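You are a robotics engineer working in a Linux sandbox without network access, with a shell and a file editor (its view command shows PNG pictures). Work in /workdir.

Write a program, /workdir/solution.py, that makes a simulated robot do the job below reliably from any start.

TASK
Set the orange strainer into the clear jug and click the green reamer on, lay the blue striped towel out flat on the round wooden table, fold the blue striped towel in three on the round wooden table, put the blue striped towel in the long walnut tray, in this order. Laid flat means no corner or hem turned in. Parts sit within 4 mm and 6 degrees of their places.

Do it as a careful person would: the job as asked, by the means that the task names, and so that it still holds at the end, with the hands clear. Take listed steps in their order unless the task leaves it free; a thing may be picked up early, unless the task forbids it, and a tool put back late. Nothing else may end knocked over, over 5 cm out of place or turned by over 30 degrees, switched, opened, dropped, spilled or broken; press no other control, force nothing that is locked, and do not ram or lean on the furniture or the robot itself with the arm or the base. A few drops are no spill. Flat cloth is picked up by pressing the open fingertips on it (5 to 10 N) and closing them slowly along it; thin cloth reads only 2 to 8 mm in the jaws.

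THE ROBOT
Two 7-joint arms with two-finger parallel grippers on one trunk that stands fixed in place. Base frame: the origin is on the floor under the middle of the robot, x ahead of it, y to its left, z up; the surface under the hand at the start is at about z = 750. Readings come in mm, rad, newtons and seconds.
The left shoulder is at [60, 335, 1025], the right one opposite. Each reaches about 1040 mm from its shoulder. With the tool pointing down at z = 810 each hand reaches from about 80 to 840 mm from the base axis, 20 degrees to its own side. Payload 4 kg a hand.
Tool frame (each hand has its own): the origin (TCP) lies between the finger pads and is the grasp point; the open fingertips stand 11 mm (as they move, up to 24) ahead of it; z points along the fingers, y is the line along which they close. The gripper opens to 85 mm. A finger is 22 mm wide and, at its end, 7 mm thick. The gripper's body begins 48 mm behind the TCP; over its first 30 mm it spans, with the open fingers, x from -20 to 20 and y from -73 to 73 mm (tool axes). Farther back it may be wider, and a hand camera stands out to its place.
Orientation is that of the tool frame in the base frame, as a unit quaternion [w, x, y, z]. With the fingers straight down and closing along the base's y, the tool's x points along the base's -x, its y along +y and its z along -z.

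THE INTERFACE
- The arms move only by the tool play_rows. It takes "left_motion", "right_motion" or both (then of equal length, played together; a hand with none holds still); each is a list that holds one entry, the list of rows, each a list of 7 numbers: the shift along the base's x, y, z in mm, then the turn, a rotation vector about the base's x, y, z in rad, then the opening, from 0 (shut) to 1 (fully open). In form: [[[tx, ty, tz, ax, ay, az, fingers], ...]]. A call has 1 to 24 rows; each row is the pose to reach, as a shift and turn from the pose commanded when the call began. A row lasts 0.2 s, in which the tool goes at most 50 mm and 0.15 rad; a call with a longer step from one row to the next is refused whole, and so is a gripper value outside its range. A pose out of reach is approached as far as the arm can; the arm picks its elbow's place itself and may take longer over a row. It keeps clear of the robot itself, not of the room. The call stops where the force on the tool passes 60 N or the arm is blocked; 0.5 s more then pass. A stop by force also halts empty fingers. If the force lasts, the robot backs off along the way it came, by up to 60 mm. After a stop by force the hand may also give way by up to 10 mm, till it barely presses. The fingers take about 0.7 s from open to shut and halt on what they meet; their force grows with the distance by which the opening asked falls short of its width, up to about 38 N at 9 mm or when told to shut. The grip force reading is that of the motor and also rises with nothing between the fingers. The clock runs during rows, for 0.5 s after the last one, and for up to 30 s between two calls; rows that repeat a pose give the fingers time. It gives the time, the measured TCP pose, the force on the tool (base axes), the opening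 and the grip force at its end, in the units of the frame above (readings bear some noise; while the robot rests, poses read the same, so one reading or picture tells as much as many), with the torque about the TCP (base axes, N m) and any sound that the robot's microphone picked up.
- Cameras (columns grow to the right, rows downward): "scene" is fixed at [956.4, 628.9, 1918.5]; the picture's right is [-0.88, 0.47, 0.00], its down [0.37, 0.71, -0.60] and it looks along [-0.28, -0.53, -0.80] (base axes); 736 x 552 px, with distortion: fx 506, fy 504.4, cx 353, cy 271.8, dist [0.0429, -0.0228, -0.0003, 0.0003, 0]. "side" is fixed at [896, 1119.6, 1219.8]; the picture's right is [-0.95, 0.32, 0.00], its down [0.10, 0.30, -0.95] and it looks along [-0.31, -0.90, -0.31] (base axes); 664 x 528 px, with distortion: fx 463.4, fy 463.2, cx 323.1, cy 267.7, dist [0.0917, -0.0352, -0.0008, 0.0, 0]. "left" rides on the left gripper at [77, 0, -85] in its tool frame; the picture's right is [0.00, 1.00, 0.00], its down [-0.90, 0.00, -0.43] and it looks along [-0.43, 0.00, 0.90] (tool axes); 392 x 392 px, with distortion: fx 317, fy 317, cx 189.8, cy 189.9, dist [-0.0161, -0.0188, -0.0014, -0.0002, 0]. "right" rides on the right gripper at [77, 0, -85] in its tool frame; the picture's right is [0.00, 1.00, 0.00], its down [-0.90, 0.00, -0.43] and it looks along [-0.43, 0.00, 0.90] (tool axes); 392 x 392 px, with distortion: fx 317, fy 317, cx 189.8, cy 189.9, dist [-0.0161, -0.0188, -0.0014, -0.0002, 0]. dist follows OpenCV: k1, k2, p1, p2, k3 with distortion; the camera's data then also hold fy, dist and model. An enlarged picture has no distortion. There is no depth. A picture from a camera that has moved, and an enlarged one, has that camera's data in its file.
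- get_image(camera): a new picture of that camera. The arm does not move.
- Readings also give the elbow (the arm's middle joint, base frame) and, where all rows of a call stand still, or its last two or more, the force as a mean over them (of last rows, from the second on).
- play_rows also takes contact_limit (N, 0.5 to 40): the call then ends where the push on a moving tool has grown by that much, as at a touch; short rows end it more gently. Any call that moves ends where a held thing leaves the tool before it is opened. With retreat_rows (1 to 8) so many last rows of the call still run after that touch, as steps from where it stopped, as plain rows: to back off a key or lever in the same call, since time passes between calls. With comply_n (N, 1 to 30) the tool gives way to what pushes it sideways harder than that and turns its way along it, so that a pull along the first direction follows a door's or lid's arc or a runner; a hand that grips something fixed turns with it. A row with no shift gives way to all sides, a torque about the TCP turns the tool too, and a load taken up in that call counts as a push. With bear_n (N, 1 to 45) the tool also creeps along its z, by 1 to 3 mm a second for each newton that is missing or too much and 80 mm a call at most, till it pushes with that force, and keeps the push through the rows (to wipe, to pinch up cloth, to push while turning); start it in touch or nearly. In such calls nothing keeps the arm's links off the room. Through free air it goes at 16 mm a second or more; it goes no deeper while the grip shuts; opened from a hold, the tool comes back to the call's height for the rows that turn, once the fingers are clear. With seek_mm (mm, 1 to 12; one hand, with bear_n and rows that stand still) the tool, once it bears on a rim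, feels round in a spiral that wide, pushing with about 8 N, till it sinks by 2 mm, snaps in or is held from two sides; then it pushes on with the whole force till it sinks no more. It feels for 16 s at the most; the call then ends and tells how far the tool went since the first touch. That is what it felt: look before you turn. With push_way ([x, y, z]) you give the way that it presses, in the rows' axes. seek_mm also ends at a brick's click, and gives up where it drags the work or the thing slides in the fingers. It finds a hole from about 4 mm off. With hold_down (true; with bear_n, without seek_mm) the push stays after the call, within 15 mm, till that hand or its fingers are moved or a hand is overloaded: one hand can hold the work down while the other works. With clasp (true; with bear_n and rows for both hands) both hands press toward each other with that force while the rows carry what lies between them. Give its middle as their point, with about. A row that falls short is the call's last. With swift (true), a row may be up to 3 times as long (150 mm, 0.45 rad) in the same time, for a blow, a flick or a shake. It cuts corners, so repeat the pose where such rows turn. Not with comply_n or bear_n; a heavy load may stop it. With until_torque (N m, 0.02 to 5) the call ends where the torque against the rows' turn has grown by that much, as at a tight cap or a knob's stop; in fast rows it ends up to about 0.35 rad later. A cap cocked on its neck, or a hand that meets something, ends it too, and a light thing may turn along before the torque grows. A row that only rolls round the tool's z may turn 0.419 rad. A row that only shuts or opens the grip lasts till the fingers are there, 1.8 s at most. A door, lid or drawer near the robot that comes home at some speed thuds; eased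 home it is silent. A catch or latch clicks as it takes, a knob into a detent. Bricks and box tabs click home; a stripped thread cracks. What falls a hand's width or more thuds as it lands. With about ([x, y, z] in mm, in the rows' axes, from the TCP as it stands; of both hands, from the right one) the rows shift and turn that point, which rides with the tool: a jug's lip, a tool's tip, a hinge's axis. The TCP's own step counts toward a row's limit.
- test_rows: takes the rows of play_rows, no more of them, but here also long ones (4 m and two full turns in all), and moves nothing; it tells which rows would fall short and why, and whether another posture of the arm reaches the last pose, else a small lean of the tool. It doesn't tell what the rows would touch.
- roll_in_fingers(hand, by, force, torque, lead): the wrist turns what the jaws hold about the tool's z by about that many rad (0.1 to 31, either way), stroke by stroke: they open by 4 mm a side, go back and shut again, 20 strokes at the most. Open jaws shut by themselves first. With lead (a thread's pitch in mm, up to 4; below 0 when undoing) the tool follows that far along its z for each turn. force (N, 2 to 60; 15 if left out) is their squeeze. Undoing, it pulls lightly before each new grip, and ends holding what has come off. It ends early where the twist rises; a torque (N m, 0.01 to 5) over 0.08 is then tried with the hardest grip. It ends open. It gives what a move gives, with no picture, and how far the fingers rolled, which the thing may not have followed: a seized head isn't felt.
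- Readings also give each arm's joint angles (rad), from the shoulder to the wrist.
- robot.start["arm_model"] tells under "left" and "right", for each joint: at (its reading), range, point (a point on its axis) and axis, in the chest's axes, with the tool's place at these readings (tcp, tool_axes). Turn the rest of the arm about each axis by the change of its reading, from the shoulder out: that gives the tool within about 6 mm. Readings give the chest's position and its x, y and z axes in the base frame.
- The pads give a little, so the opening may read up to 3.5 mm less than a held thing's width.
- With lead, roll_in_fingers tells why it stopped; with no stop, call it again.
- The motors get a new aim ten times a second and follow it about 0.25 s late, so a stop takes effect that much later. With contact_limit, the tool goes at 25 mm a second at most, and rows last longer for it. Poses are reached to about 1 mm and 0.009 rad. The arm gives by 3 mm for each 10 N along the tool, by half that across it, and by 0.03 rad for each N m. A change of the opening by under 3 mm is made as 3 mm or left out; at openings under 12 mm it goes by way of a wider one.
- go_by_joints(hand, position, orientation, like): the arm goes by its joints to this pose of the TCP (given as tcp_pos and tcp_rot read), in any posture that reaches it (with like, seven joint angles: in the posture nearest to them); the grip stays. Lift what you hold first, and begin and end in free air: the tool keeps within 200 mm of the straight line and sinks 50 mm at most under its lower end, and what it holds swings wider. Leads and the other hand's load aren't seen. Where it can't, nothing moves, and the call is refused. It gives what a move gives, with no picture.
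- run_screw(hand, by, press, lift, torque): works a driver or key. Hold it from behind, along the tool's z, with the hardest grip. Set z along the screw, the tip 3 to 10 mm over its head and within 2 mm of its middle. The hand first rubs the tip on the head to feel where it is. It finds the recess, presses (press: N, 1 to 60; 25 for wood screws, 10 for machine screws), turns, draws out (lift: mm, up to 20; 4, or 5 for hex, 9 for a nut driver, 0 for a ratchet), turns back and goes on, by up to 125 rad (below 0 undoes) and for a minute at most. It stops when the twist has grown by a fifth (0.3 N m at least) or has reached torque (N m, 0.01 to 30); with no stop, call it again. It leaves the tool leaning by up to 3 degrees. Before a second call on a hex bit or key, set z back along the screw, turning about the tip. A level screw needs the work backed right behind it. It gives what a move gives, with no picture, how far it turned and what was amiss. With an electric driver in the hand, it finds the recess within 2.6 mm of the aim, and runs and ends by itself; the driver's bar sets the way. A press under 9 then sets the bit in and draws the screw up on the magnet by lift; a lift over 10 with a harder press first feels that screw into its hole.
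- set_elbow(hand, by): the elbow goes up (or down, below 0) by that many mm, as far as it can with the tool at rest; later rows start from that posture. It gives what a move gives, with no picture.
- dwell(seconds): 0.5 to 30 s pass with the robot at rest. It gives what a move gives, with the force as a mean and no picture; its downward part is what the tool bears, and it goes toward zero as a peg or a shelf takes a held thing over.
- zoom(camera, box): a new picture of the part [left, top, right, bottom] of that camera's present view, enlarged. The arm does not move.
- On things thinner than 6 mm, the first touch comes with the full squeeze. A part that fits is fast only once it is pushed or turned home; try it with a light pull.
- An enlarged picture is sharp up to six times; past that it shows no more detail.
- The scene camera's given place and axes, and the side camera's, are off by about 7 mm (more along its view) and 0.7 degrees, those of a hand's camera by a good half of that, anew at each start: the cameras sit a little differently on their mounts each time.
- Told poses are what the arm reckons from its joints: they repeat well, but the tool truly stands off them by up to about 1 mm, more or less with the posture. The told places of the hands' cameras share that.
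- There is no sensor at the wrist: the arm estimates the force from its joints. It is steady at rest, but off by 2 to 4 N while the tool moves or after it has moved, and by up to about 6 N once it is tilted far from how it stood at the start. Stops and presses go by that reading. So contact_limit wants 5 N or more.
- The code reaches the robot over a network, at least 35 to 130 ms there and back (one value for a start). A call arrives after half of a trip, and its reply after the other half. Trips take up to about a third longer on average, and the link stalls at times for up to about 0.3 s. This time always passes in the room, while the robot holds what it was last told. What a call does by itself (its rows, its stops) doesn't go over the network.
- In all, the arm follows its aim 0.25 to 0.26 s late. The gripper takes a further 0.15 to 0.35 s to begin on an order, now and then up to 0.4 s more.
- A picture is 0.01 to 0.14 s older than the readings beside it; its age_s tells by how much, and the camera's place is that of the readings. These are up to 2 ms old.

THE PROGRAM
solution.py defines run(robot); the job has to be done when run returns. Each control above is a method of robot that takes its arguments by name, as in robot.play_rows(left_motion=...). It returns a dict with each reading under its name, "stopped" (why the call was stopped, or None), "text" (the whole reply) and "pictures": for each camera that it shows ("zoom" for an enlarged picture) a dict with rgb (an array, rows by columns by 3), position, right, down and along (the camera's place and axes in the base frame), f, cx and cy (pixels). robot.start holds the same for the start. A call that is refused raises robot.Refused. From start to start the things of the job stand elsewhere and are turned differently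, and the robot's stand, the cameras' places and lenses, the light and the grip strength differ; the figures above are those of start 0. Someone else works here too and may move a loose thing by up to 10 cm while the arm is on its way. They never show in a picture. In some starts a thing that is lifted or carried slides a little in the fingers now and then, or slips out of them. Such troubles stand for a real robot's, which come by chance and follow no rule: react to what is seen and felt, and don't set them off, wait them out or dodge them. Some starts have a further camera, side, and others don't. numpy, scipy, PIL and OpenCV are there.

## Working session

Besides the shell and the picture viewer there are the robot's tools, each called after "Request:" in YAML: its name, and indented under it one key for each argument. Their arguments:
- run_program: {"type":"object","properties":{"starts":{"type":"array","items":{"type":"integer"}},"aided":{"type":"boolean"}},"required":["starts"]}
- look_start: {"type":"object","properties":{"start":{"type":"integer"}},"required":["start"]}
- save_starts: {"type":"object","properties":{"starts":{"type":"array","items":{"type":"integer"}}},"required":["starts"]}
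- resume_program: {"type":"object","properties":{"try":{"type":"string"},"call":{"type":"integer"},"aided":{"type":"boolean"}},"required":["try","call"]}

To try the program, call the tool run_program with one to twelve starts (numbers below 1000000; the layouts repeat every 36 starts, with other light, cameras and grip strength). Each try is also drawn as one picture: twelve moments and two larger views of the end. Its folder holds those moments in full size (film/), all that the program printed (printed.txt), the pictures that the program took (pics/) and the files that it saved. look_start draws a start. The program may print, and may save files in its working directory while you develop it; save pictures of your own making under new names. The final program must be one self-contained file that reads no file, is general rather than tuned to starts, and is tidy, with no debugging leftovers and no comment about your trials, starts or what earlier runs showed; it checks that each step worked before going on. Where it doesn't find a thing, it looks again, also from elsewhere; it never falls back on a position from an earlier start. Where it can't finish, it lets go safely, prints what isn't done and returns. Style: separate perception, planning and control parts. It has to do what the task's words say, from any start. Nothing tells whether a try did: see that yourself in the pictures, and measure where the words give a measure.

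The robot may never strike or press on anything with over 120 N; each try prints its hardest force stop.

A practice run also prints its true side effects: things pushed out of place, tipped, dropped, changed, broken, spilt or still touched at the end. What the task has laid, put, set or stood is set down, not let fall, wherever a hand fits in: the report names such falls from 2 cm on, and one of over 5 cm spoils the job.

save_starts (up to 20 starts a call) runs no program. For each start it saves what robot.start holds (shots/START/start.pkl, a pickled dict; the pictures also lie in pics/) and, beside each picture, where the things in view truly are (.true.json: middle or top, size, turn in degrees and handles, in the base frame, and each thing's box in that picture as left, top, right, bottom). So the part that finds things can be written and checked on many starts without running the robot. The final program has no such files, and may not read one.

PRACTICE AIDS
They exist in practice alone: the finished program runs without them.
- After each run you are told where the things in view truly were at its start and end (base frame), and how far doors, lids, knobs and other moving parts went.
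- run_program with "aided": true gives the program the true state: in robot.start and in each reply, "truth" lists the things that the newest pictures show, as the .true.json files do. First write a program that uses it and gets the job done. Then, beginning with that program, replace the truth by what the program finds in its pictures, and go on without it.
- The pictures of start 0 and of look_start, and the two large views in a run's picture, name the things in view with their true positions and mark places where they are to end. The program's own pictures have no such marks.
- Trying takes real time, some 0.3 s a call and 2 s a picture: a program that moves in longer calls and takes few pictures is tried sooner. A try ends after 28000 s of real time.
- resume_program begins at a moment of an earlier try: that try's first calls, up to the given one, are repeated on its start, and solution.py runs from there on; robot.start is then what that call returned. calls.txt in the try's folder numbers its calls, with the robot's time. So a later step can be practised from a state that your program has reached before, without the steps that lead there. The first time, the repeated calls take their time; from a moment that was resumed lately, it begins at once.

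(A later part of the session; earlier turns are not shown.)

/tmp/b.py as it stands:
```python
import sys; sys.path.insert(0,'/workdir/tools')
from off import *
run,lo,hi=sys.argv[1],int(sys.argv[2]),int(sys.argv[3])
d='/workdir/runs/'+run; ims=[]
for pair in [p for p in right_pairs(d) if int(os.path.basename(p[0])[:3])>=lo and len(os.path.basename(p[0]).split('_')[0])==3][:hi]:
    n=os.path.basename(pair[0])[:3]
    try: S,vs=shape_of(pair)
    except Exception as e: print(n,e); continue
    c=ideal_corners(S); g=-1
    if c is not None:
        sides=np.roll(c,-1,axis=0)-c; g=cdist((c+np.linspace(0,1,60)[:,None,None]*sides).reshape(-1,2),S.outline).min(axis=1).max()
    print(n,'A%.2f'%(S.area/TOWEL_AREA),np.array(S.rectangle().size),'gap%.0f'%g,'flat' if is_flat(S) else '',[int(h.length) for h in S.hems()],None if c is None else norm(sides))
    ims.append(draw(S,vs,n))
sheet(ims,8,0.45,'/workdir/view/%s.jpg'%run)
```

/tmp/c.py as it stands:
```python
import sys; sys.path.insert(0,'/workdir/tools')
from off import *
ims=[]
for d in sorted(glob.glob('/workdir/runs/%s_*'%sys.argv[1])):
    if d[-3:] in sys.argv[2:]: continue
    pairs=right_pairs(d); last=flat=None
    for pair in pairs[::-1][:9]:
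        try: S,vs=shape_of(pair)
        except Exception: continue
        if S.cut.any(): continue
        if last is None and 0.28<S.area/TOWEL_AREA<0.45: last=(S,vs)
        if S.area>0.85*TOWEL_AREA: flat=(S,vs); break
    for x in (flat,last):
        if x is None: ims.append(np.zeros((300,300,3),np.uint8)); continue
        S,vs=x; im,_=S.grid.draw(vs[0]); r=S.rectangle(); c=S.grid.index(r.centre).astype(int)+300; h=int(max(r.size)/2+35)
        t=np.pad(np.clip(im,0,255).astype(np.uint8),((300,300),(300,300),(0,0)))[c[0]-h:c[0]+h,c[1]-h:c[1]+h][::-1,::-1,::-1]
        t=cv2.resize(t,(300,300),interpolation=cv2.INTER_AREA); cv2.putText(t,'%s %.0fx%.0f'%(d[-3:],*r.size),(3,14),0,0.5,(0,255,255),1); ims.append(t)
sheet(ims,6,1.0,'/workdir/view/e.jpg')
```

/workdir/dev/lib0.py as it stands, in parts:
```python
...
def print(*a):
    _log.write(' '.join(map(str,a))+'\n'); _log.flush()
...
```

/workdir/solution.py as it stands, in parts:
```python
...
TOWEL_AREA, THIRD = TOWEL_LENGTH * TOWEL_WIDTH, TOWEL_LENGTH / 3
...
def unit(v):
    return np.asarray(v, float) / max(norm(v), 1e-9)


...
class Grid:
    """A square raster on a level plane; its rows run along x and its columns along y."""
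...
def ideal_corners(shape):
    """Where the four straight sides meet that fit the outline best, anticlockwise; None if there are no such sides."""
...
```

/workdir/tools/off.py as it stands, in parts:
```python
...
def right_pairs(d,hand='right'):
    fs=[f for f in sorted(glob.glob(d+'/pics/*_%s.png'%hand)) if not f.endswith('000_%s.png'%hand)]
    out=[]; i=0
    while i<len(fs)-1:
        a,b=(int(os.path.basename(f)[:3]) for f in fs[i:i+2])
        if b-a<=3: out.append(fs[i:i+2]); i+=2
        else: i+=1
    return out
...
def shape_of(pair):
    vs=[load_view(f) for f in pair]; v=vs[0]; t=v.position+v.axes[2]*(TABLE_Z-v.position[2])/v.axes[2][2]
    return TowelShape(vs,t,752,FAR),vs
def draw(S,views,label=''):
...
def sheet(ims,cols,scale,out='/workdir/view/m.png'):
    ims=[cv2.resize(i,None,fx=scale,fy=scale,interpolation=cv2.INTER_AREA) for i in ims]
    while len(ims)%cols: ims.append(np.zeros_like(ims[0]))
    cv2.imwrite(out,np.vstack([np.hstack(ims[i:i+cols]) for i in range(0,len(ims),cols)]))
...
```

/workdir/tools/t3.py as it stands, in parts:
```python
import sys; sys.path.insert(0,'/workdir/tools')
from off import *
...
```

Request:
run_program:
  starts: [360,368,369,370,371,372,373,374,375,376,377,378]

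```text
start 360: the program ran to its end; ended at 398 s after 192 calls; force stops 0; side effects: none; picture: runs/081_start360/film.png
truly, at the start (base frame, mm): press jug middle [566.0, -41.0, 784.0], turned -90.0 degrees; press strainer middle [651.0, -41.0, 767.0], turned -90.0 degrees; reamer middle [606.0, 44.0, 776.0], turned -90.0 degrees; blue striped towel middle [536.0, -268.0, 770.0], its own corners [[426.0, -225.0, 756.0], [435.0, -333.0, 753.0], [564.0, -295.0, 780.0], [633.0, -205.0, 751.0]], 24% lying open; round wooden table top [783.0, -281.0, 750.0], turned -90.0 degrees; long walnut tray inside top [671.0, -556.0, 755.0], turned -90.0 degrees; press tray middle [606.0, -1.0, 756.0], turned -90.0 degrees
truly, at the end (base frame, mm): press jug middle [569.0, -39.0, 784.0], turned -90.0 degrees; press strainer middle [569.0, -39.0, 817.0], turned -91.0 degrees; reamer middle [569.0, -39.0, 838.0], turned -116.0 degrees; blue striped towel middle [681.0, -563.0, 759.0], its own corners [[537.0, -640.0, 756.0], [831.0, -617.0, 756.0], [833.0, -496.0, 764.0], [538.0, -495.0, 756.0]], 35% lying open; round wooden table top [783.0, -281.0, 750.0], turned -90.0 degrees; long walnut tray inside top [671.0, -556.0, 755.0], turned -90.0 degrees; long walnut tray middle [671.0, -556.0, 762.0], turned -90.0 degrees
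A step failed: the strainer does not seem to be where it was seen.
A step failed: the jaws did not hold all three layers.
All steps are done.

start 368: the program ran to its end; ended at 350 s after 160 calls; force stops 0; side effects: none; picture: runs/081_start368/film.png
truly, at the start (base frame, mm): press jug middle [616.0, -41.0, 784.0], turned -90.0 degrees; press strainer middle [701.0, -41.0, 767.0], turned -90.0 degrees; reamer middle [656.0, 44.0, 776.0], turned -90.0 degrees; blue striped towel middle [586.0, -268.0, 770.0], its own corners [[476.0, -225.0, 756.0], [485.0, -333.0, 753.0], [614.0, -295.0, 780.0], [683.0, -205.0, 751.0]], 24% lying open; round wooden table top [833.0, -281.0, 750.0], turned -90.0 degrees; long walnut tray inside top [721.0, -556.0, 755.0], turned -90.0 degrees; press tray middle [656.0, -1.0, 756.0], turned -90.0 degrees
truly, at the end (base frame, mm): press jug middle [616.0, -41.0, 784.0], turned -90.0 degrees; press strainer middle [617.0, -41.0, 817.0], turned -61.0 degrees; reamer middle [617.0, -41.0, 838.0], turned -121.0 degrees; blue striped towel middle [714.0, -562.0, 759.0], its own corners [[565.0, -623.0, 757.0], [858.0, -619.0, 756.0], [862.0, -507.0, 768.0], [577.0, -498.0, 764.0]], 35% lying open; round wooden table top [833.0, -281.0, 750.0], turned -90.0 degrees; long walnut tray inside top [721.0, -556.0, 755.0], turned -90.0 degrees; long walnut tray middle [721.0, -556.0, 762.0], turned -90.0 degrees
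All steps are done.

start 369: the program ran to its end; ended at 363 s after 158 calls; force stops 0; side effects: none; picture: runs/081_start369/film.png
truly, at the start (base frame, mm): press jug middle [616.0, -91.0, 784.0], turned -90.0 degrees; press strainer middle [701.0, -91.0, 767.0], turned -90.0 degrees; reamer middle [656.0, -6.0, 776.0], turned -90.0 degrees; blue striped towel middle [586.0, -318.0, 770.0], its own corners [[476.0, -275.0, 756.0], [485.0, -383.0, 753.0], [614.0, -345.0, 780.0], [683.0, -255.0, 751.0]], 24% lying open; round wooden table top [833.0, -331.0, 750.0], turned -90.0 degrees; long walnut tray inside top [721.0, -606.0, 755.0], turned -90.0 degrees; press tray middle [656.0, -51.0, 756.0], turned -90.0 degrees
truly, at the end (base frame, mm): press jug middle [619.0, -90.0, 784.0], turned -90.0 degrees; press strainer middle [619.0, -89.0, 817.0], turned -51.0 degrees; reamer middle [619.0, -89.0, 838.0], turned -142.0 degrees; blue striped towel middle [719.0, -605.0, 759.0], its own corners [[838.0, -543.0, 756.0], [574.0, -544.0, 756.0], [575.0, -669.0, 761.0], [867.0, -665.0, 771.0]], 36% lying open; round wooden table top [833.0, -331.0, 750.0], turned -90.0 degrees; long walnut tray inside top [721.0, -606.0, 755.0], turned -90.0 degrees; long walnut tray middle [721.0, -606.0, 762.0], turned -90.0 degrees
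All steps are done.

start 370: the program ran to its end; ended at 330 s after 152 calls; force stops 0; side effects: none; picture: runs/081_start370/film.png
truly, at the start (base frame, mm): press jug middle [616.0, -41.0, 784.0], turned -90.0 degrees; press strainer middle [701.0, -41.0, 767.0], turned -90.0 degrees; reamer middle [656.0, 44.0, 776.0], turned -90.0 degrees; blue striped towel middle [586.0, -268.0, 770.0], its own corners [[476.0, -225.0, 756.0], [485.0, -333.0, 753.0], [614.0, -295.0, 780.0], [683.0, -205.0, 751.0]], 24% lying open; round wooden table top [833.0, -281.0, 750.0], turned -90.0 degrees; long walnut tray inside top [721.0, -556.0, 755.0], turned -90.0 degrees; press tray middle [656.0, -1.0, 756.0], turned -90.0 degrees
truly, at the end (base frame, mm): press jug middle [617.0, -40.0, 784.0], turned -90.0 degrees; press strainer middle [617.0, -41.0, 817.0], turned -49.0 degrees; reamer middle [617.0, -41.0, 838.0], turned -137.0 degrees; blue striped towel middle [701.0, -560.0, 759.0], its own corners [[834.0, -501.0, 756.0], [542.0, -519.0, 765.0], [573.0, -633.0, 769.0], [855.0, -615.0, 758.0]], 36% lying open; round wooden table top [833.0, -281.0, 750.0], turned -90.0 degrees; long walnut tray inside top [721.0, -556.0, 755.0], turned -90.0 degrees; long walnut tray middle [721.0, -556.0, 762.0], turned -90.0 degrees
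All steps are done.

start 371: the program ran to its end; ended at 361 s after 158 calls; force stops 0; side effects: none; picture: runs/081_start371/film.png
truly, at the start (base frame, mm): press jug middle [616.0, -41.0, 784.0], turned -90.0 degrees; press strainer middle [701.0, -41.0, 767.0], turned -90.0 degrees; reamer middle [656.0, 44.0, 776.0], turned -90.0 degrees; blue striped towel middle [586.0, -268.0, 770.0], its own corners [[476.0, -225.0, 756.0], [485.0, -333.0, 753.0], [614.0, -295.0, 780.0], [683.0, -205.0, 751.0]], 24% lying open; round wooden table top [833.0, -281.0, 750.0], turned -90.0 degrees; long walnut tray inside top [721.0, -556.0, 755.0], turned -90.0 degrees; press tray middle [656.0, -1.0, 756.0], turned -90.0 degrees
truly, at the end (base frame, mm): press jug middle [617.0, -40.0, 784.0], turned -90.0 degrees; press strainer middle [618.0, -40.0, 817.0], turned -37.0 degrees; reamer middle [618.0, -40.0, 838.0], turned -129.0 degrees; blue striped towel middle [713.0, -557.0, 758.0], its own corners [[565.0, -615.0, 756.0], [854.0, -601.0, 756.0], [869.0, -497.0, 756.0], [576.0, -487.0, 757.0]], 38% lying open; round wooden table top [833.0, -281.0, 750.0], turned -90.0 degrees; long walnut tray inside top [721.0, -556.0, 755.0], turned -90.0 degrees; long walnut tray middle [721.0, -556.0, 762.0], turned -90.0 degrees
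All steps are done.

start 372: the program ran to its end; ended at 364 s after 165 calls; force stops 0; side effects: none; picture: runs/081_start372/film.png
truly, at the start (base frame, mm): press jug middle [616.0, -141.0, 784.0], turned -90.0 degrees; press strainer middle [701.0, -141.0, 767.0], turned -90.0 degrees; reamer middle [656.0, -56.0, 776.0], turned -90.0 degrees; blue striped towel middle [586.0, -368.0, 770.0], its own corners [[476.0, -325.0, 756.0], [485.0, -433.0, 753.0], [614.0, -395.0, 780.0], [683.0, -305.0, 751.0]], 24% lying open; round wooden table top [833.0, -381.0, 750.0], turned -90.0 degrees; long walnut tray inside top [721.0, -656.0, 755.0], turned -90.0 degrees; press tray middle [656.0, -101.0, 756.0], turned -90.0 degrees
truly, at the end (base frame, mm): press jug middle [618.0, -141.0, 784.0], turned -90.0 degrees; press strainer middle [618.0, -140.0, 817.0], turned -43.0 degrees; reamer middle [618.0, -140.0, 838.0], turned -94.0 degrees; blue striped towel middle [715.0, -659.0, 759.0], its own corners [[564.0, -713.0, 756.0], [858.0, -724.0, 756.0], [854.0, -602.0, 768.0], [579.0, -594.0, 765.0]], 36% lying open; round wooden table top [833.0, -381.0, 750.0], turned -90.0 degrees; long walnut tray inside top [721.0, -656.0, 755.0], turned -90.0 degrees; long walnut tray middle [721.0, -656.0, 762.0], turned -90.0 degrees; checked napkin middle [348.0, 536.0, 619.0], its own corners [[449.0, 600.0, 601.0], [445.0, 515.0, 601.0], [367.0, 398.0, 601.0], [273.0, 579.0, 605.0]], 29% lying open
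A step failed: the reamer does not seem to be where it was seen.
All steps are done.

start 373: the program ran to its end; ended at 347 s after 153 calls; force stops 0; side effects: none; picture: runs/081_start373/film.png
truly, at the start (base frame, mm): press jug middle [666.0, 9.0, 784.0], turned -90.0 degrees; press strainer middle [751.0, 9.0, 767.0], turned -90.0 degrees; reamer middle [706.0, 94.0, 776.0], turned -90.0 degrees; blue striped towel middle [636.0, -218.0, 770.0], its own corners [[526.0, -175.0, 756.0], [535.0, -283.0, 753.0], [664.0, -245.0, 780.0], [733.0, -155.0, 751.0]], 24% lying open; round wooden table top [883.0, -231.0, 750.0], turned -90.0 degrees; long walnut tray inside top [771.0, -506.0, 755.0], turned -90.0 degrees
truly, at the end (base frame, mm): press jug middle [671.0, 8.0, 784.0], turned -89.0 degrees; press strainer middle [671.0, 7.0, 817.0], turned -86.0 degrees; reamer middle [671.0, 7.0, 838.0], turned -116.0 degrees; blue striped towel middle [765.0, -507.0, 759.0], its own corners [[897.0, -443.0, 756.0], [602.0, -484.0, 759.0], [623.0, -555.0, 771.0], [913.0, -567.0, 771.0]], 36% lying open; round wooden table top [883.0, -231.0, 750.0], turned -90.0 degrees; long walnut tray inside top [771.0, -506.0, 755.0], turned -90.0 degrees; long walnut tray middle [771.0, -506.0, 762.0], turned -90.0 degrees
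All steps are done.

start 374: the program ran to its end; ended at 364 s after 157 calls; force stops 0; side effects: none; picture: runs/081_start374/film.png
truly, at the start (base frame, mm): press jug middle [666.0, 9.0, 784.0], turned -90.0 degrees; press strainer middle [751.0, 9.0, 767.0], turned -90.0 degrees; reamer middle [706.0, 94.0, 776.0], turned -90.0 degrees; blue striped towel middle [636.0, -218.0, 770.0], its own corners [[526.0, -175.0, 756.0], [535.0, -283.0, 753.0], [664.0, -245.0, 780.0], [733.0, -155.0, 751.0]], 24% lying open; round wooden table top [883.0, -231.0, 750.0], turned -90.0 degrees; long walnut tray inside top [771.0, -506.0, 755.0], turned -90.0 degrees; press tray middle [706.0, 49.0, 756.0], turned -90.0 degrees
truly, at the end (base frame, mm): press jug middle [663.0, 12.0, 784.0], turned -92.0 degrees; press strainer middle [664.0, 12.0, 817.0], turned -44.0 degrees; reamer middle [664.0, 12.0, 838.0], turned -126.0 degrees; blue striped towel middle [769.0, -509.0, 759.0], its own corners [[904.0, -450.0, 756.0], [609.0, -467.0, 757.0], [639.0, -582.0, 766.0], [925.0, -572.0, 759.0]], 37% lying open; round wooden table top [883.0, -231.0, 750.0], turned -90.0 degrees; long walnut tray inside top [771.0, -506.0, 755.0], turned -90.0 degrees; long walnut tray middle [771.0, -506.0, 762.0], turned -90.0 degrees
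All steps are done.

start 375: the program ran to its end; ended at 332 s after 151 calls; force stops 0; side effects: none; picture: runs/081_start375/film.png
truly, at the start (base frame, mm): press jug middle [616.0, -41.0, 784.0], turned -90.0 degrees; press strainer middle [701.0, -41.0, 767.0], turned -90.0 degrees; reamer middle [656.0, 44.0, 776.0], turned -90.0 degrees; blue striped towel middle [586.0, -268.0, 770.0], its own corners [[476.0, -225.0, 756.0], [485.0, -333.0, 753.0], [614.0, -295.0, 780.0], [683.0, -205.0, 751.0]], 24% lying open; round wooden table top [833.0, -281.0, 750.0], turned -90.0 degrees; long walnut tray inside top [721.0, -556.0, 755.0], turned -90.0 degrees; press tray middle [656.0, -1.0, 756.0], turned -90.0 degrees
truly, at the end (base frame, mm): press jug middle [619.0, -39.0, 784.0], turned -89.0 degrees; press strainer middle [619.0, -40.0, 817.0], turned -36.0 degrees; reamer middle [619.0, -40.0, 838.0], turned -129.0 degrees; blue striped towel middle [719.0, -553.0, 759.0], its own corners [[868.0, -513.0, 756.0], [575.0, -490.0, 756.0], [574.0, -614.0, 761.0], [855.0, -619.0, 760.0]], 35% lying open; round wooden table top [833.0, -281.0, 750.0], turned -90.0 degrees; long walnut tray inside top [721.0, -556.0, 755.0], turned -90.0 degrees; long walnut tray middle [721.0, -556.0, 762.0], turned -90.0 degrees
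All steps are done.

start 376: the program ran to its end; ended at 413 s after 198 calls; force stops 0; side effects: none; picture: runs/081_start376/film.png
truly, at the start (base frame, mm): press jug middle [616.0, -141.0, 784.0], turned -90.0 degrees; press strainer middle [701.0, -141.0, 767.0], turned -90.0 degrees; reamer middle [656.0, -56.0, 776.0], turned -90.0 degrees; blue striped towel middle [586.0, -368.0, 770.0], its own corners [[476.0, -325.0, 756.0], [485.0, -433.0, 753.0], [614.0, -395.0, 780.0], [683.0, -305.0, 751.0]], 24% lying open; round wooden table top [833.0, -381.0, 750.0], turned -90.0 degrees; long walnut tray inside top [721.0, -656.0, 755.0], turned -90.0 degrees; press tray middle [656.0, -101.0, 756.0], turned -90.0 degrees
truly, at the end (base frame, mm): press jug middle [616.0, -138.0, 784.0], turned -89.0 degrees; press strainer middle [615.0, -137.0, 817.0], turned -26.0 degrees; reamer middle [615.0, -137.0, 838.0], turned -148.0 degrees; blue striped towel middle [712.0, -662.0, 758.0], its own corners [[553.0, -715.0, 756.0], [849.0, -709.0, 756.0], [871.0, -602.0, 758.0], [581.0, -584.0, 757.0]], 37% lying open; round wooden table top [833.0, -381.0, 750.0], turned -90.0 degrees; long walnut tray inside top [721.0, -656.0, 755.0], turned -90.0 degrees; long walnut tray middle [721.0, -656.0, 762.0], turned -90.0 degrees; checked napkin middle [348.0, 536.0, 619.0], its own corners [[449.0, 600.0, 601.0], [445.0, 515.0, 601.0], [367.0, 398.0, 601.0], [273.0, 579.0, 605.0]], 29% lying open
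A step failed: the jaws did not hold all three layers.
All steps are done.

start 377: the program ran to its end; ended at 1117 s after 489 calls; force stops 0; side effects: none; picture: runs/081_start377/film.png
truly, at the start (base frame, mm): press jug middle [616.0, -41.0, 784.0], turned -90.0 degrees; press strainer middle [701.0, -41.0, 767.0], turned -90.0 degrees; reamer middle [656.0, 44.0, 776.0], turned -90.0 degrees; blue striped towel middle [586.0, -268.0, 770.0], its own corners [[476.0, -225.0, 756.0], [485.0, -333.0, 753.0], [614.0, -295.0, 780.0], [683.0, -205.0, 751.0]], 24% lying open; round wooden table top [833.0, -281.0, 750.0], turned -90.0 degrees; long walnut tray inside top [721.0, -556.0, 755.0], turned -90.0 degrees; press tray middle [656.0, -1.0, 756.0], turned -90.0 degrees
truly, at the end (base frame, mm): press jug middle [617.0, -40.0, 784.0], turned -90.0 degrees; press strainer middle [618.0, -40.0, 817.0], turned -32.0 degrees; reamer middle [618.0, -40.0, 838.0], turned -142.0 degrees; blue striped towel middle [712.0, -552.0, 759.0], its own corners [[846.0, -489.0, 756.0], [550.0, -513.0, 756.0], [575.0, -618.0, 772.0], [863.0, -616.0, 760.0]], 36% lying open; round wooden table top [833.0, -281.0, 750.0], turned -90.0 degrees; long walnut tray inside top [721.0, -556.0, 755.0], turned -90.0 degrees; long walnut tray middle [721.0, -556.0, 762.0], turned -90.0 degrees
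A step failed: a pinch missed the cloth.
Not done: turn out every corner before folding.

start 378: the program ran to its end; ended at 370 s after 156 calls; force stops 0; side effects: none; picture: runs/081_start378/film.png
truly, at the start (base frame, mm): press jug middle [616.0, -91.0, 784.0], turned -90.0 degrees; press strainer middle [701.0, -91.0, 767.0], turned -90.0 degrees; reamer middle [656.0, -6.0, 776.0], turned -90.0 degrees; blue striped towel middle [586.0, -318.0, 770.0], its own corners [[476.0, -275.0, 756.0], [485.0, -383.0, 753.0], [614.0, -345.0, 780.0], [683.0, -255.0, 751.0]], 24% lying open; round wooden table top [833.0, -331.0, 750.0], turned -90.0 degrees; long walnut tray inside top [721.0, -606.0, 755.0], turned -90.0 degrees
truly, at the end (base frame, mm): press jug middle [618.0, -90.0, 784.0], turned -90.0 degrees; press strainer middle [617.0, -90.0, 817.0], turned -37.0 degrees; reamer middle [617.0, -90.0, 838.0], turned -121.0 degrees; blue striped towel middle [713.0, -606.0, 759.0], its own corners [[551.0, -649.0, 758.0], [845.0, -664.0, 756.0], [870.0, -550.0, 756.0], [579.0, -547.0, 762.0]], 38% lying open; round wooden table top [833.0, -331.0, 750.0], turned -90.0 degrees; long walnut tray inside top [721.0, -606.0, 755.0], turned -90.0 degrees; long walnut tray middle [721.0, -606.0, 762.0], turned -90.0 degrees
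All steps are done.
```

```bash
cd /workdir; cp solution.py sol_081.py; cp -r src src_bak_081; (timeout 100 python3 /tmp/c.py 081 & timeout 100 python3 /tmp/b.py 081_start377 70 40 > /tmp/377.txt; wait); cut -c1-110 /tmp/377.txt
```

```text
072 the towel is not in view
084 the towel is not in view
089 A0.23 [237.7 193.2] gap53  [135] [244.  138.3 225.2 210.9]
106 A0.53 [446.  208.2] gap66  [169, 152] [461.3 208.  405.6 202.2]
133 A0.88 [415.2 296. ] gap7  [294, 292] [419.5 294.3 390.5 293.4]
142 A0.88 [416.  296.1] gap8  [297, 290] [420.5 295.1 390.3 291.8]
161 A0.87 [412.9 297.9] gap14  [297, 288] [417.  294.1 387.7 295.7]
183 A0.84 [395.4 296.3] gap12  [297, 287] [383.7 295.4 396.4 291.8]
202 A0.94 [444.1 296.6] gap30  [285] [439.1 293.5 438.7 295. ]
211 A0.95 [445.1 296.1] gap28  [287, 239] [440.4 291.3 442.  295.4]
215 A0.96 [446.3 297.4] gap17  [290, 270] [441.4 292.9 442.1 295.5]
220 A0.96 [446.7 296.2] gap18  [287, 268] [442.2 292.6 440.4 294.5]
229 A0.95 [445.4 295.9] gap20  [287, 257] [439.3 294.3 443.6 293.2]
234 A0.96 [446.2 297.8] gap16  [290, 276] [442.3 296.  441.4 293.5]
238 A0.96 [445.4 296.4] gap18  [287, 271] [439.  294.9 440.3 293.5]
247 A0.96 [445.6 296.2] gap18  [286, 277] [438.5 294.5 444.4 293.7]
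267 A0.96 [442.3 299. ] gap21  [288, 265] [441.4 296.6 434.9 292.3]
272 A0.95 [440.  300.5] gap23  [285, 267] [440.3 296.7 432.4 290.6]
280 A0.96 [445.4 299.4] gap21  [286, 268] [443.6 296.1 437.9 290.7]
290 A0.95 [444.8 300. ] gap15  [280, 273] [441.5 297.8 441.4 286.7]
294 A0.95 [444.6 300.7] gap19  [280, 272] [442.1 298.  439.9 285.7]
304 A0.95 [445.8 297. ] gap13  [280] [442.2 294.2 442.9 285.7]
308 A0.95 [445.3 298.9] gap17  [282, 280] [443.6 295.4 441.3 284.1]
329 A0.95 [440.5 298. ] gap21  [275] [439.2 294.7 432.8 295.1]
338 A0.96 [444.3 297.5] gap16  [287, 272] [443.4 295.4 437.3 292.8]
348 A0.96 [445.  298.9] gap17  [286, 274] [443.8 296.5 437.8 290.7]
357 A0.96 [442.3 299.5] gap17  [286, 275] [440.4 296.9 439.4 291.6]
375 A0.96 [442.6 299. ] gap19  [287, 268] [441.6 296.4 434.9 291.9]
379 A0.95 [440.7 299.5] gap22  [287, 272] [440.2 296.7 433.4 290.9]
388 A0.96 [444.4 300. ] gap21  [286, 266] [444.7 296.  437.  290.4]
396 A0.96 [444.2 299.7] gap16  [284, 275] [442.1 296.4 439.3 290.5]
401 A0.95 [443.2 300.4] gap18  [284, 275] [441.7 295.9 438.3 289.7]
410 A0.95 [445.6 296.4] gap15  [280] [443.5 292.7 442.4 285.4]
414 A0.95 [445.1 299.6] gap17  [281, 281] [443.6 295.1 440.9 282.9]
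435 A0.93 [438.2 298.1] gap28  [276] [431.7 294.6 430.7 293.5]
444 A0.96 [443. 298.] gap17  [283, 274] [440.7 295.6 440.2 291.6]
452 A0.95 [442.1 298.3] gap17  [284, 274] [437.5 296.3 439.5 291.2]
461 A0.96 [442.4 299.6] gap17  [286, 276] [439.6 296.9 438.9 291.4]
480 A0.95 [442.1 297.9] gap14  [284, 276] [436.8 293.7 435.6 295.8]
490 A0.97 [447.2 298. ] gap15  [289, 273] [442.9 294.7 440.5 295.2]
```

View /workdir/view/e.jpg

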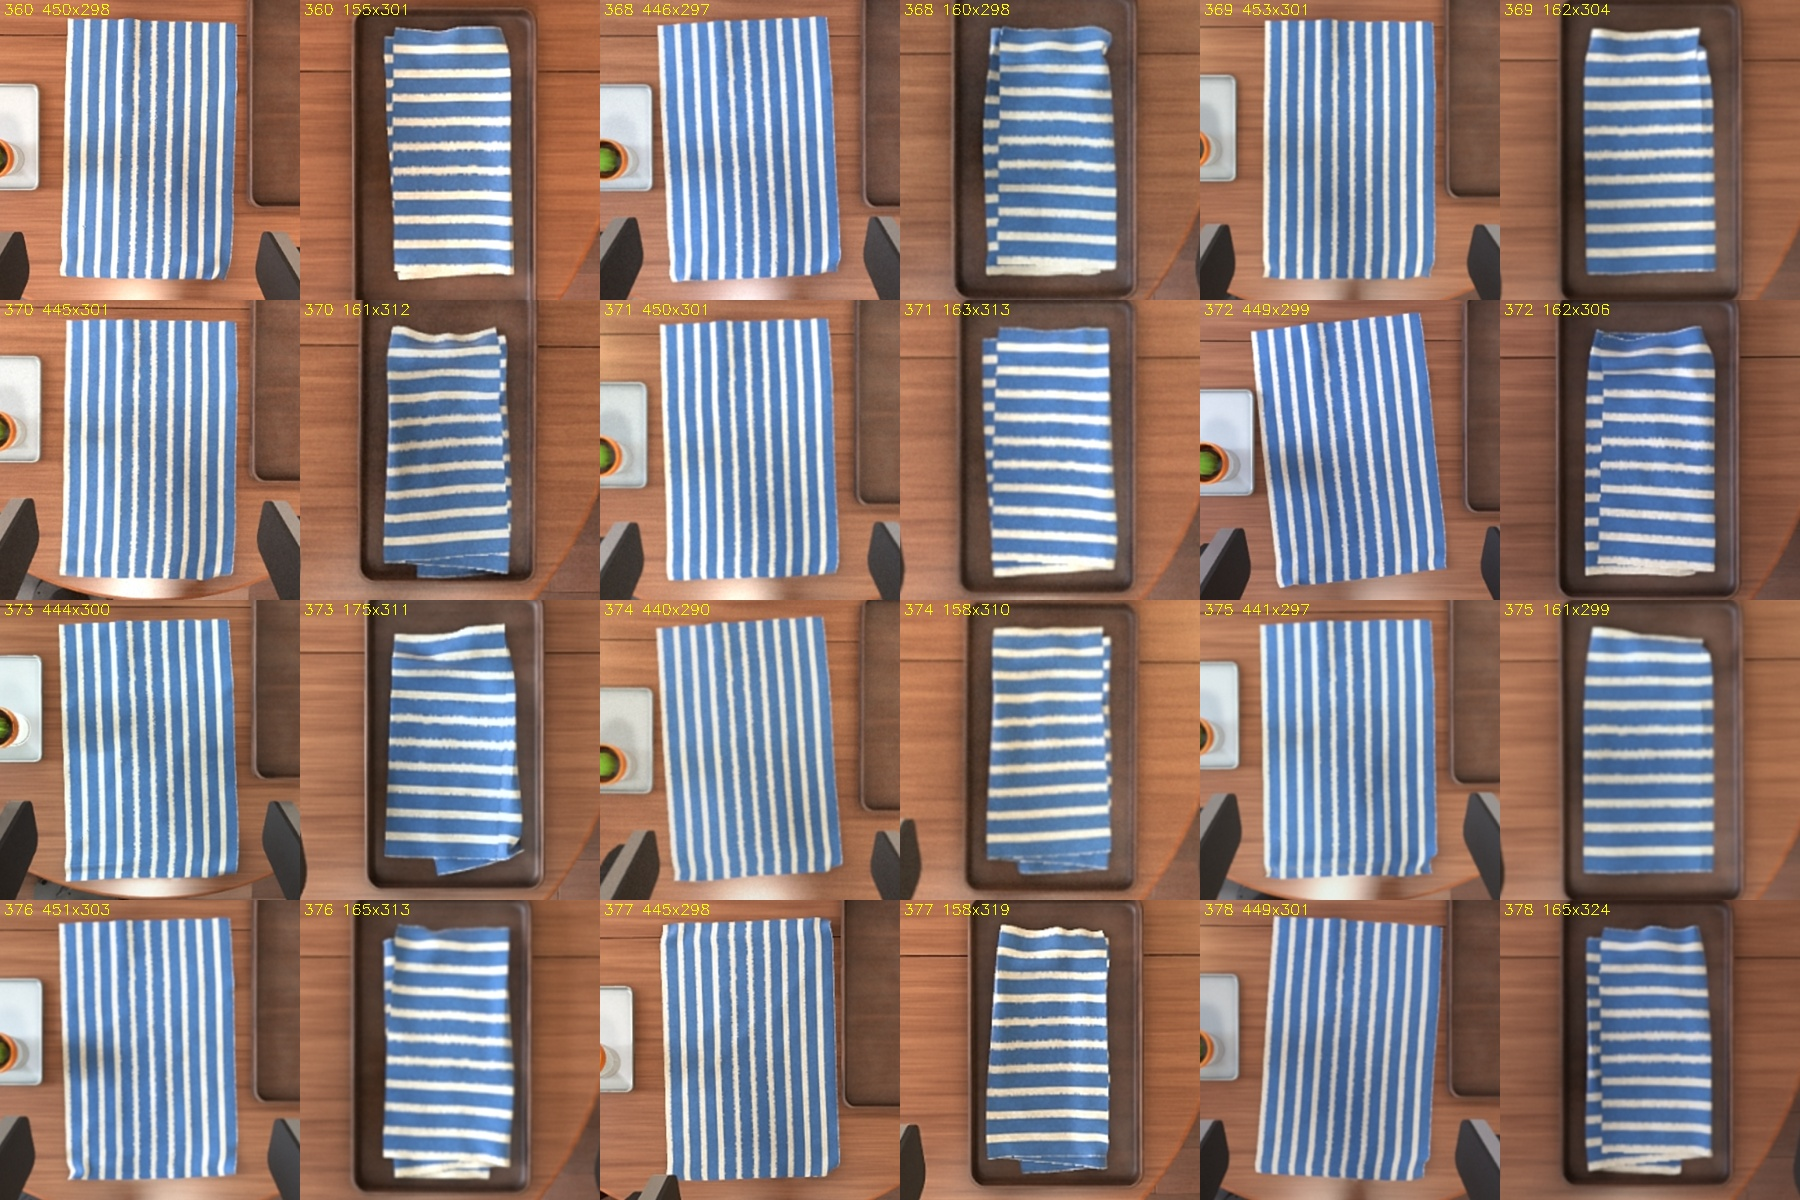

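View /workdir/view/081_start377.jpg

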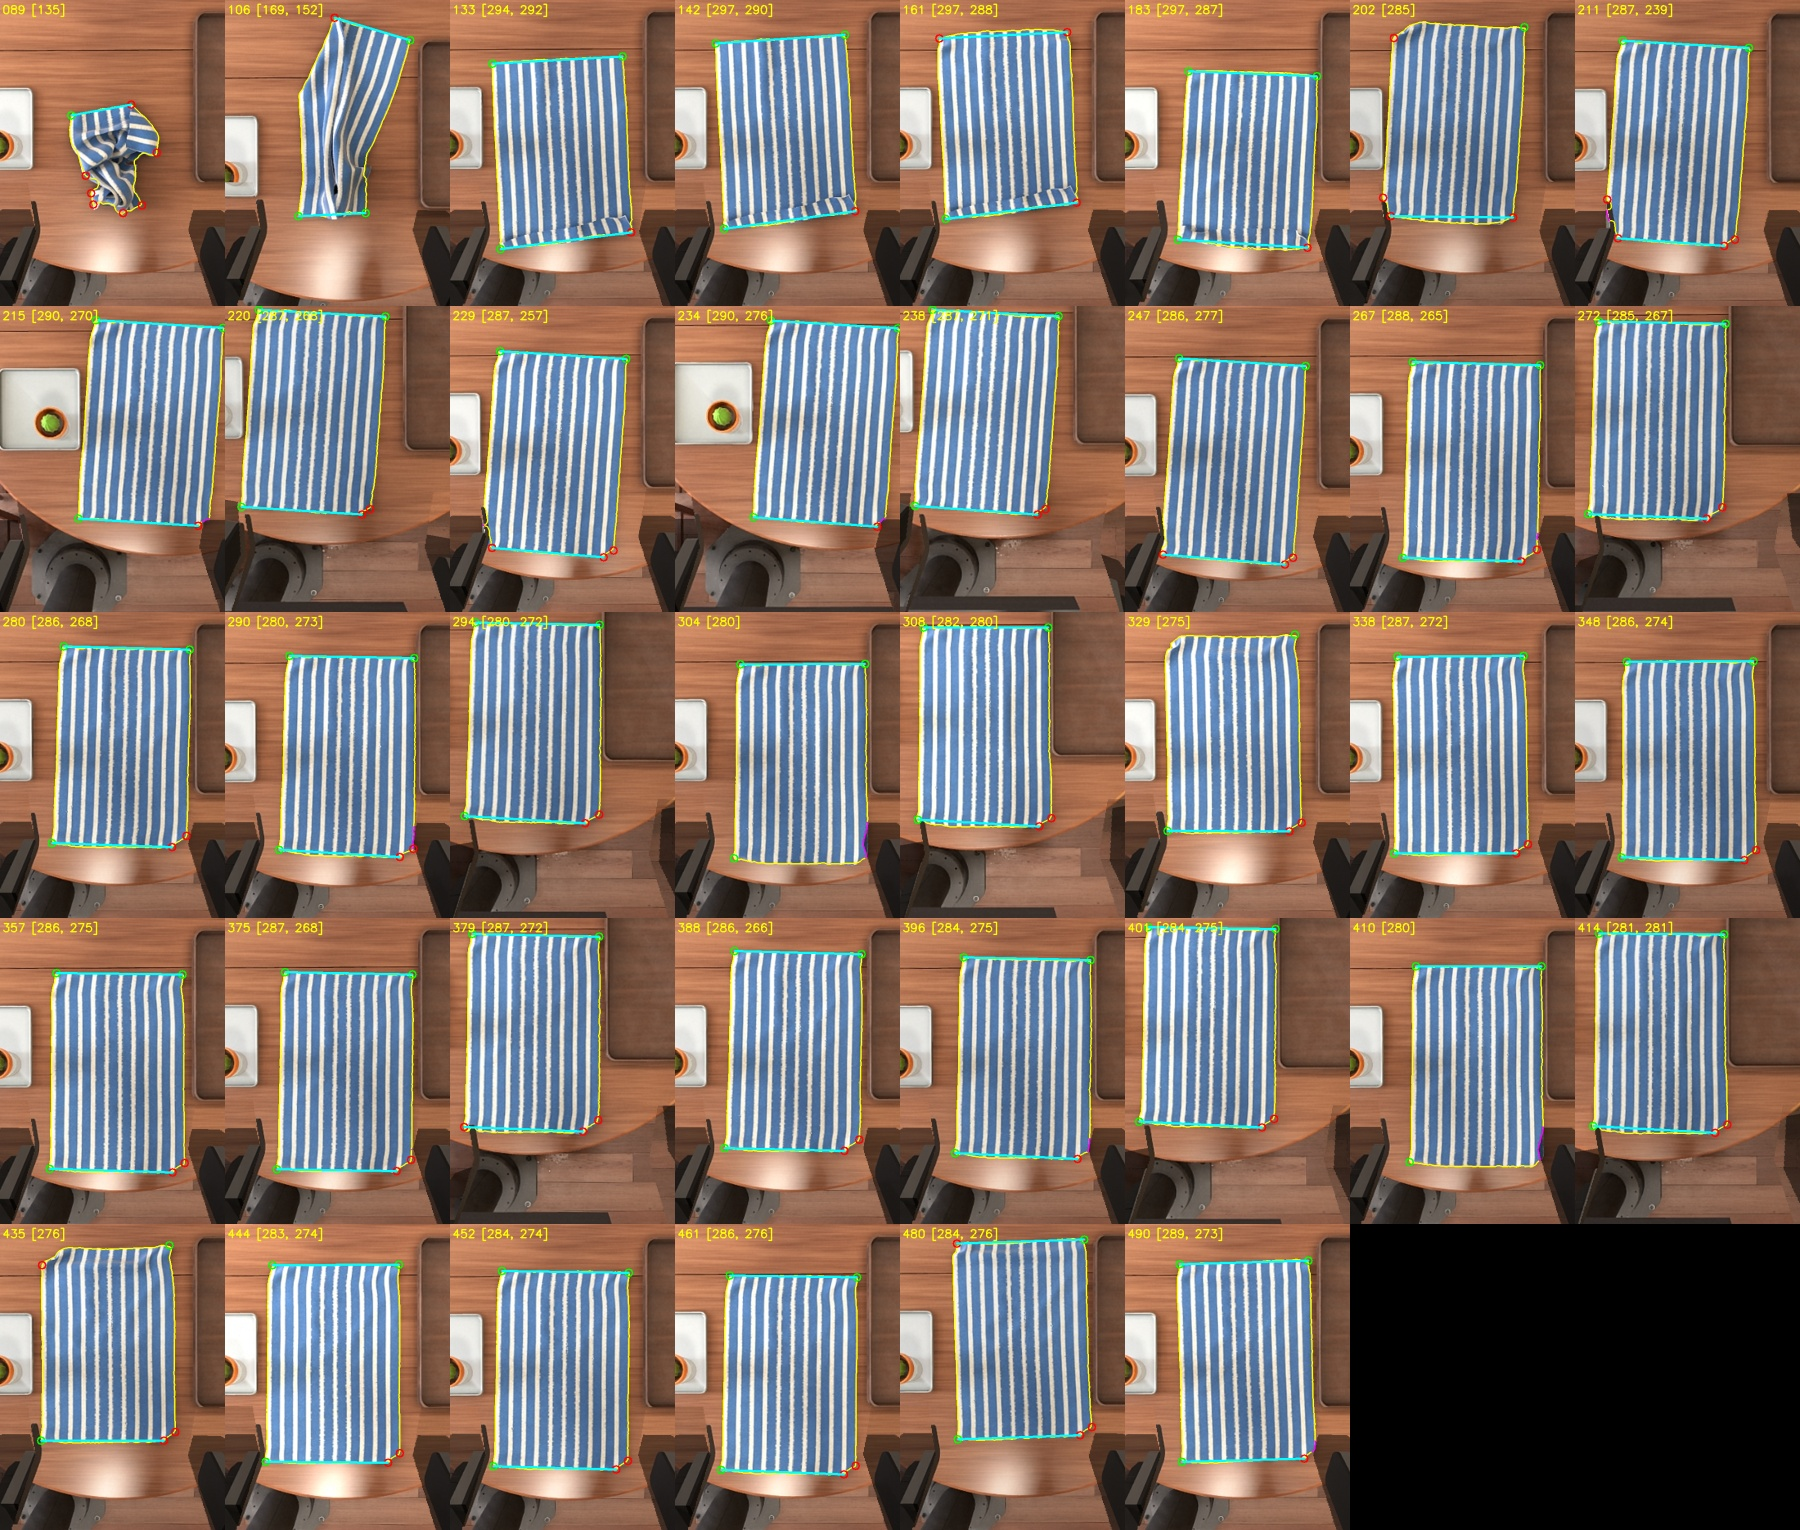

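```bash
cd /workdir; cat > /tmp/d.py <<'EOF'
import sys; sys.path.insert(0,'/workdir/tools')
from off import *
ims=[]
for d in sorted(glob.glob('/workdir/runs/081_*')):
    for pair in right_pairs(d)[::-1][:9]:
        try: S,vs=shape_of(pair)
        except Exception: continue
        if S.cut.any() or S.area<0.85*TOWEL_AREA: continue
        cs=ideal_corners(S); gaps=cdist(cs,S.outline).min(axis=1); print(d[-3:],gaps)
        for c,g in zip(cs,gaps):
            grid=Grid(c+22*unit(S.centre-c),50,0.45,752); im,seen=max((grid.draw(v) for v in vs),key=lambda x:x[1].sum())
            t=np.ascontiguousarray(np.clip(im,0,255).astype(np.uint8)[::-1,::-1,::-1]); cv2.putText(t,'%s gap %.0f'%(d[-3:],g),(3,14),0,0.5,(0,255,255),1); ims.append(t)
        break
sheet(ims,8,1.0,'/workdir/view/e.jpg')
EOF
timeout 150 python3 /tmp/d.py; cmp solution.py runs/081_start378/solution.py && echo "solution.py is the file that was tried"; grep -n "print(" solution.py
```

```text
360 [ 3.1  4.4 14.1  4.3]
368 [4.1 5.5 8.3 3.9]
369 [2.8 7.1 9.6 4.3]
370 [ 3.9  4.1 10.3  4.9]
371 [3.4 4.1 7.5 4.7]
372 [3.9 3.  5.9 4.2]
373 [ 3.6  1.  12.   4.7]
374 [5.  8.9 9.1 5. ]
375 [ 3.9  8.  10.   5.9]
376 [2.7 7.1 9.4 4.8]
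377 [ 7.2  2.4 16.4  6.8]
378 [ 4.2  3.3 11.5  5.7]
solution.py is the file that was tried
1146:    print(f"A step failed: {failure}.")
2023:        print(f"Nothing is done: {failure}.")
2029:    print("Not done: " + "; ".join(undone) + "." if undone else "All steps are done.")
```

View /workdir/view/e.jpg

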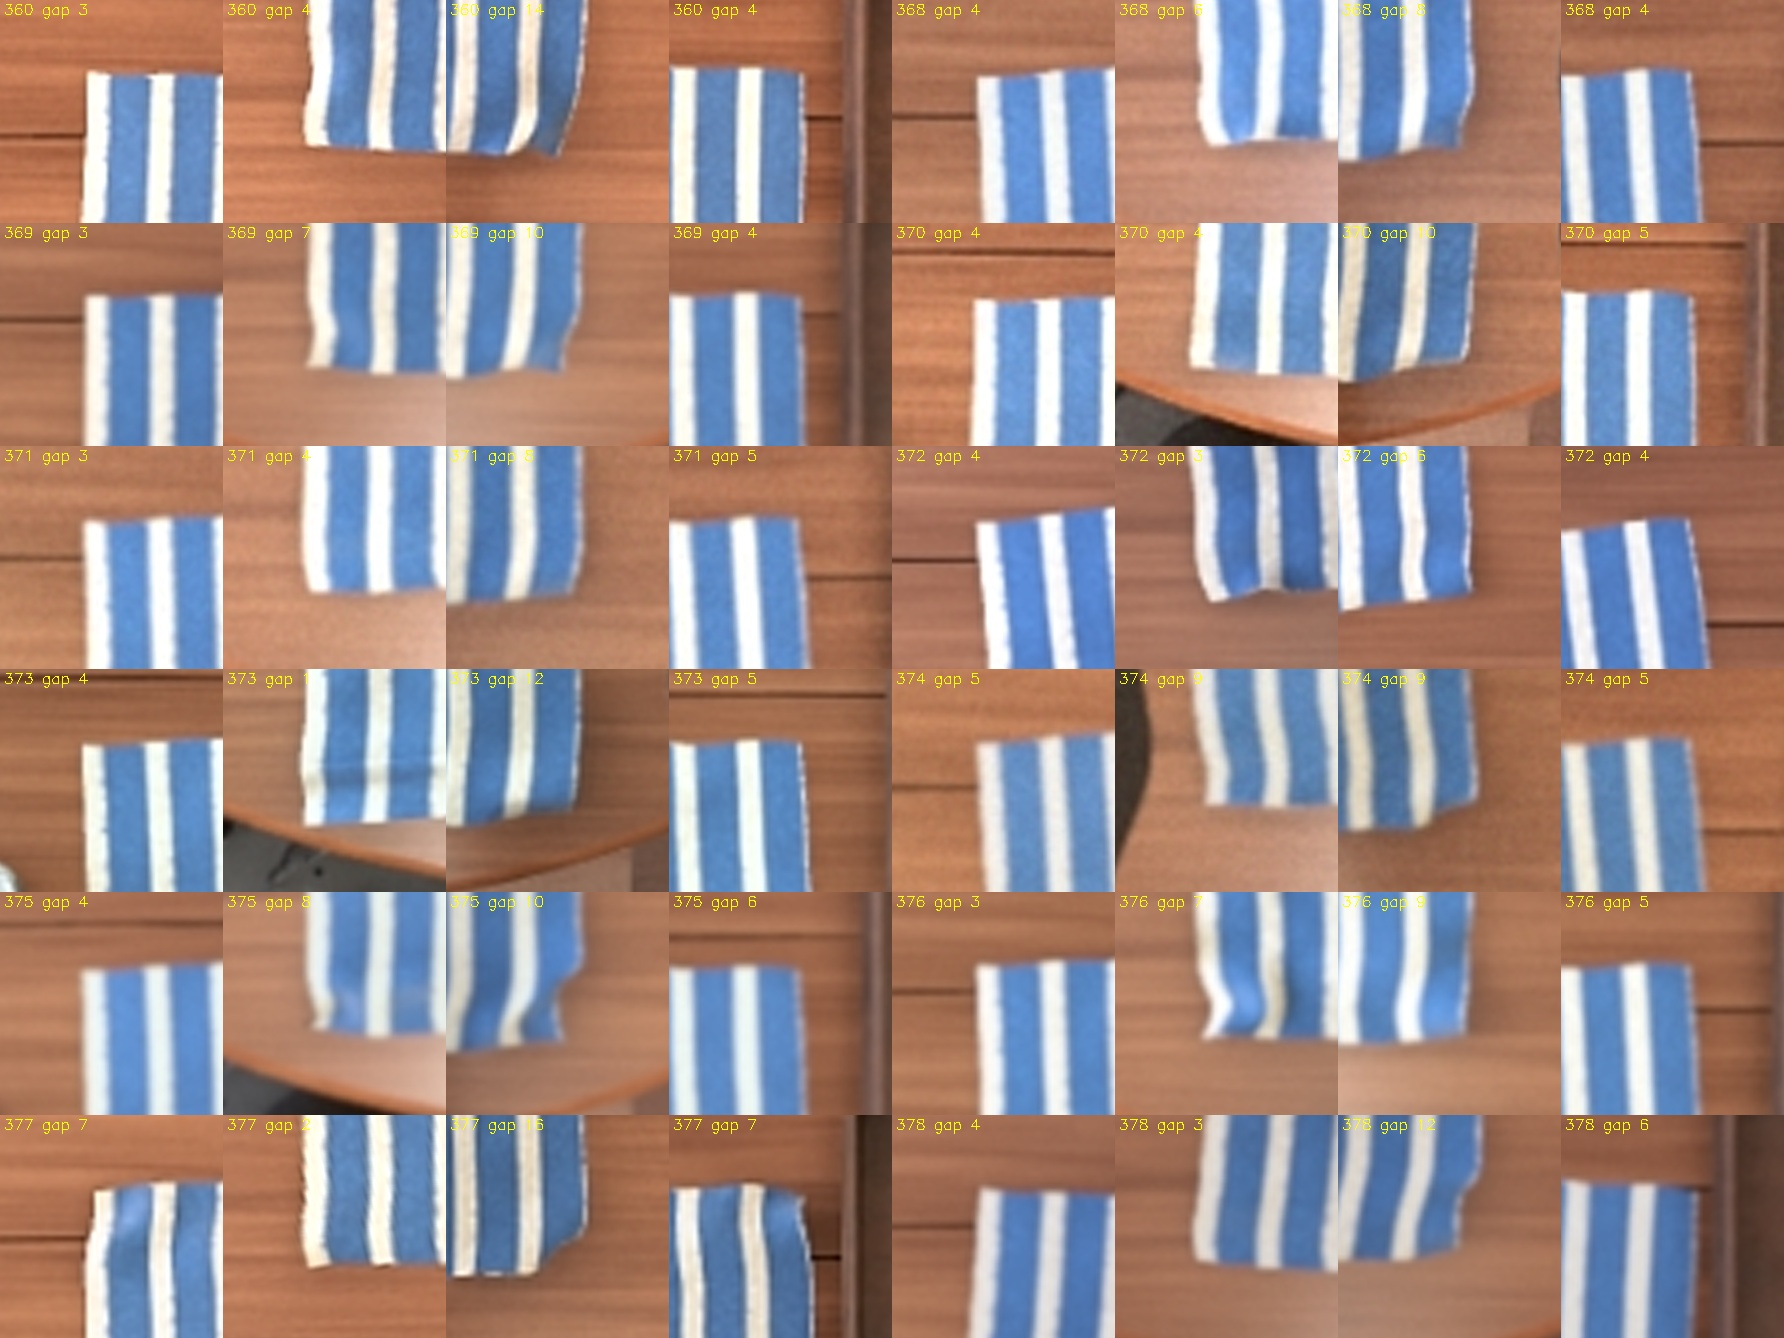

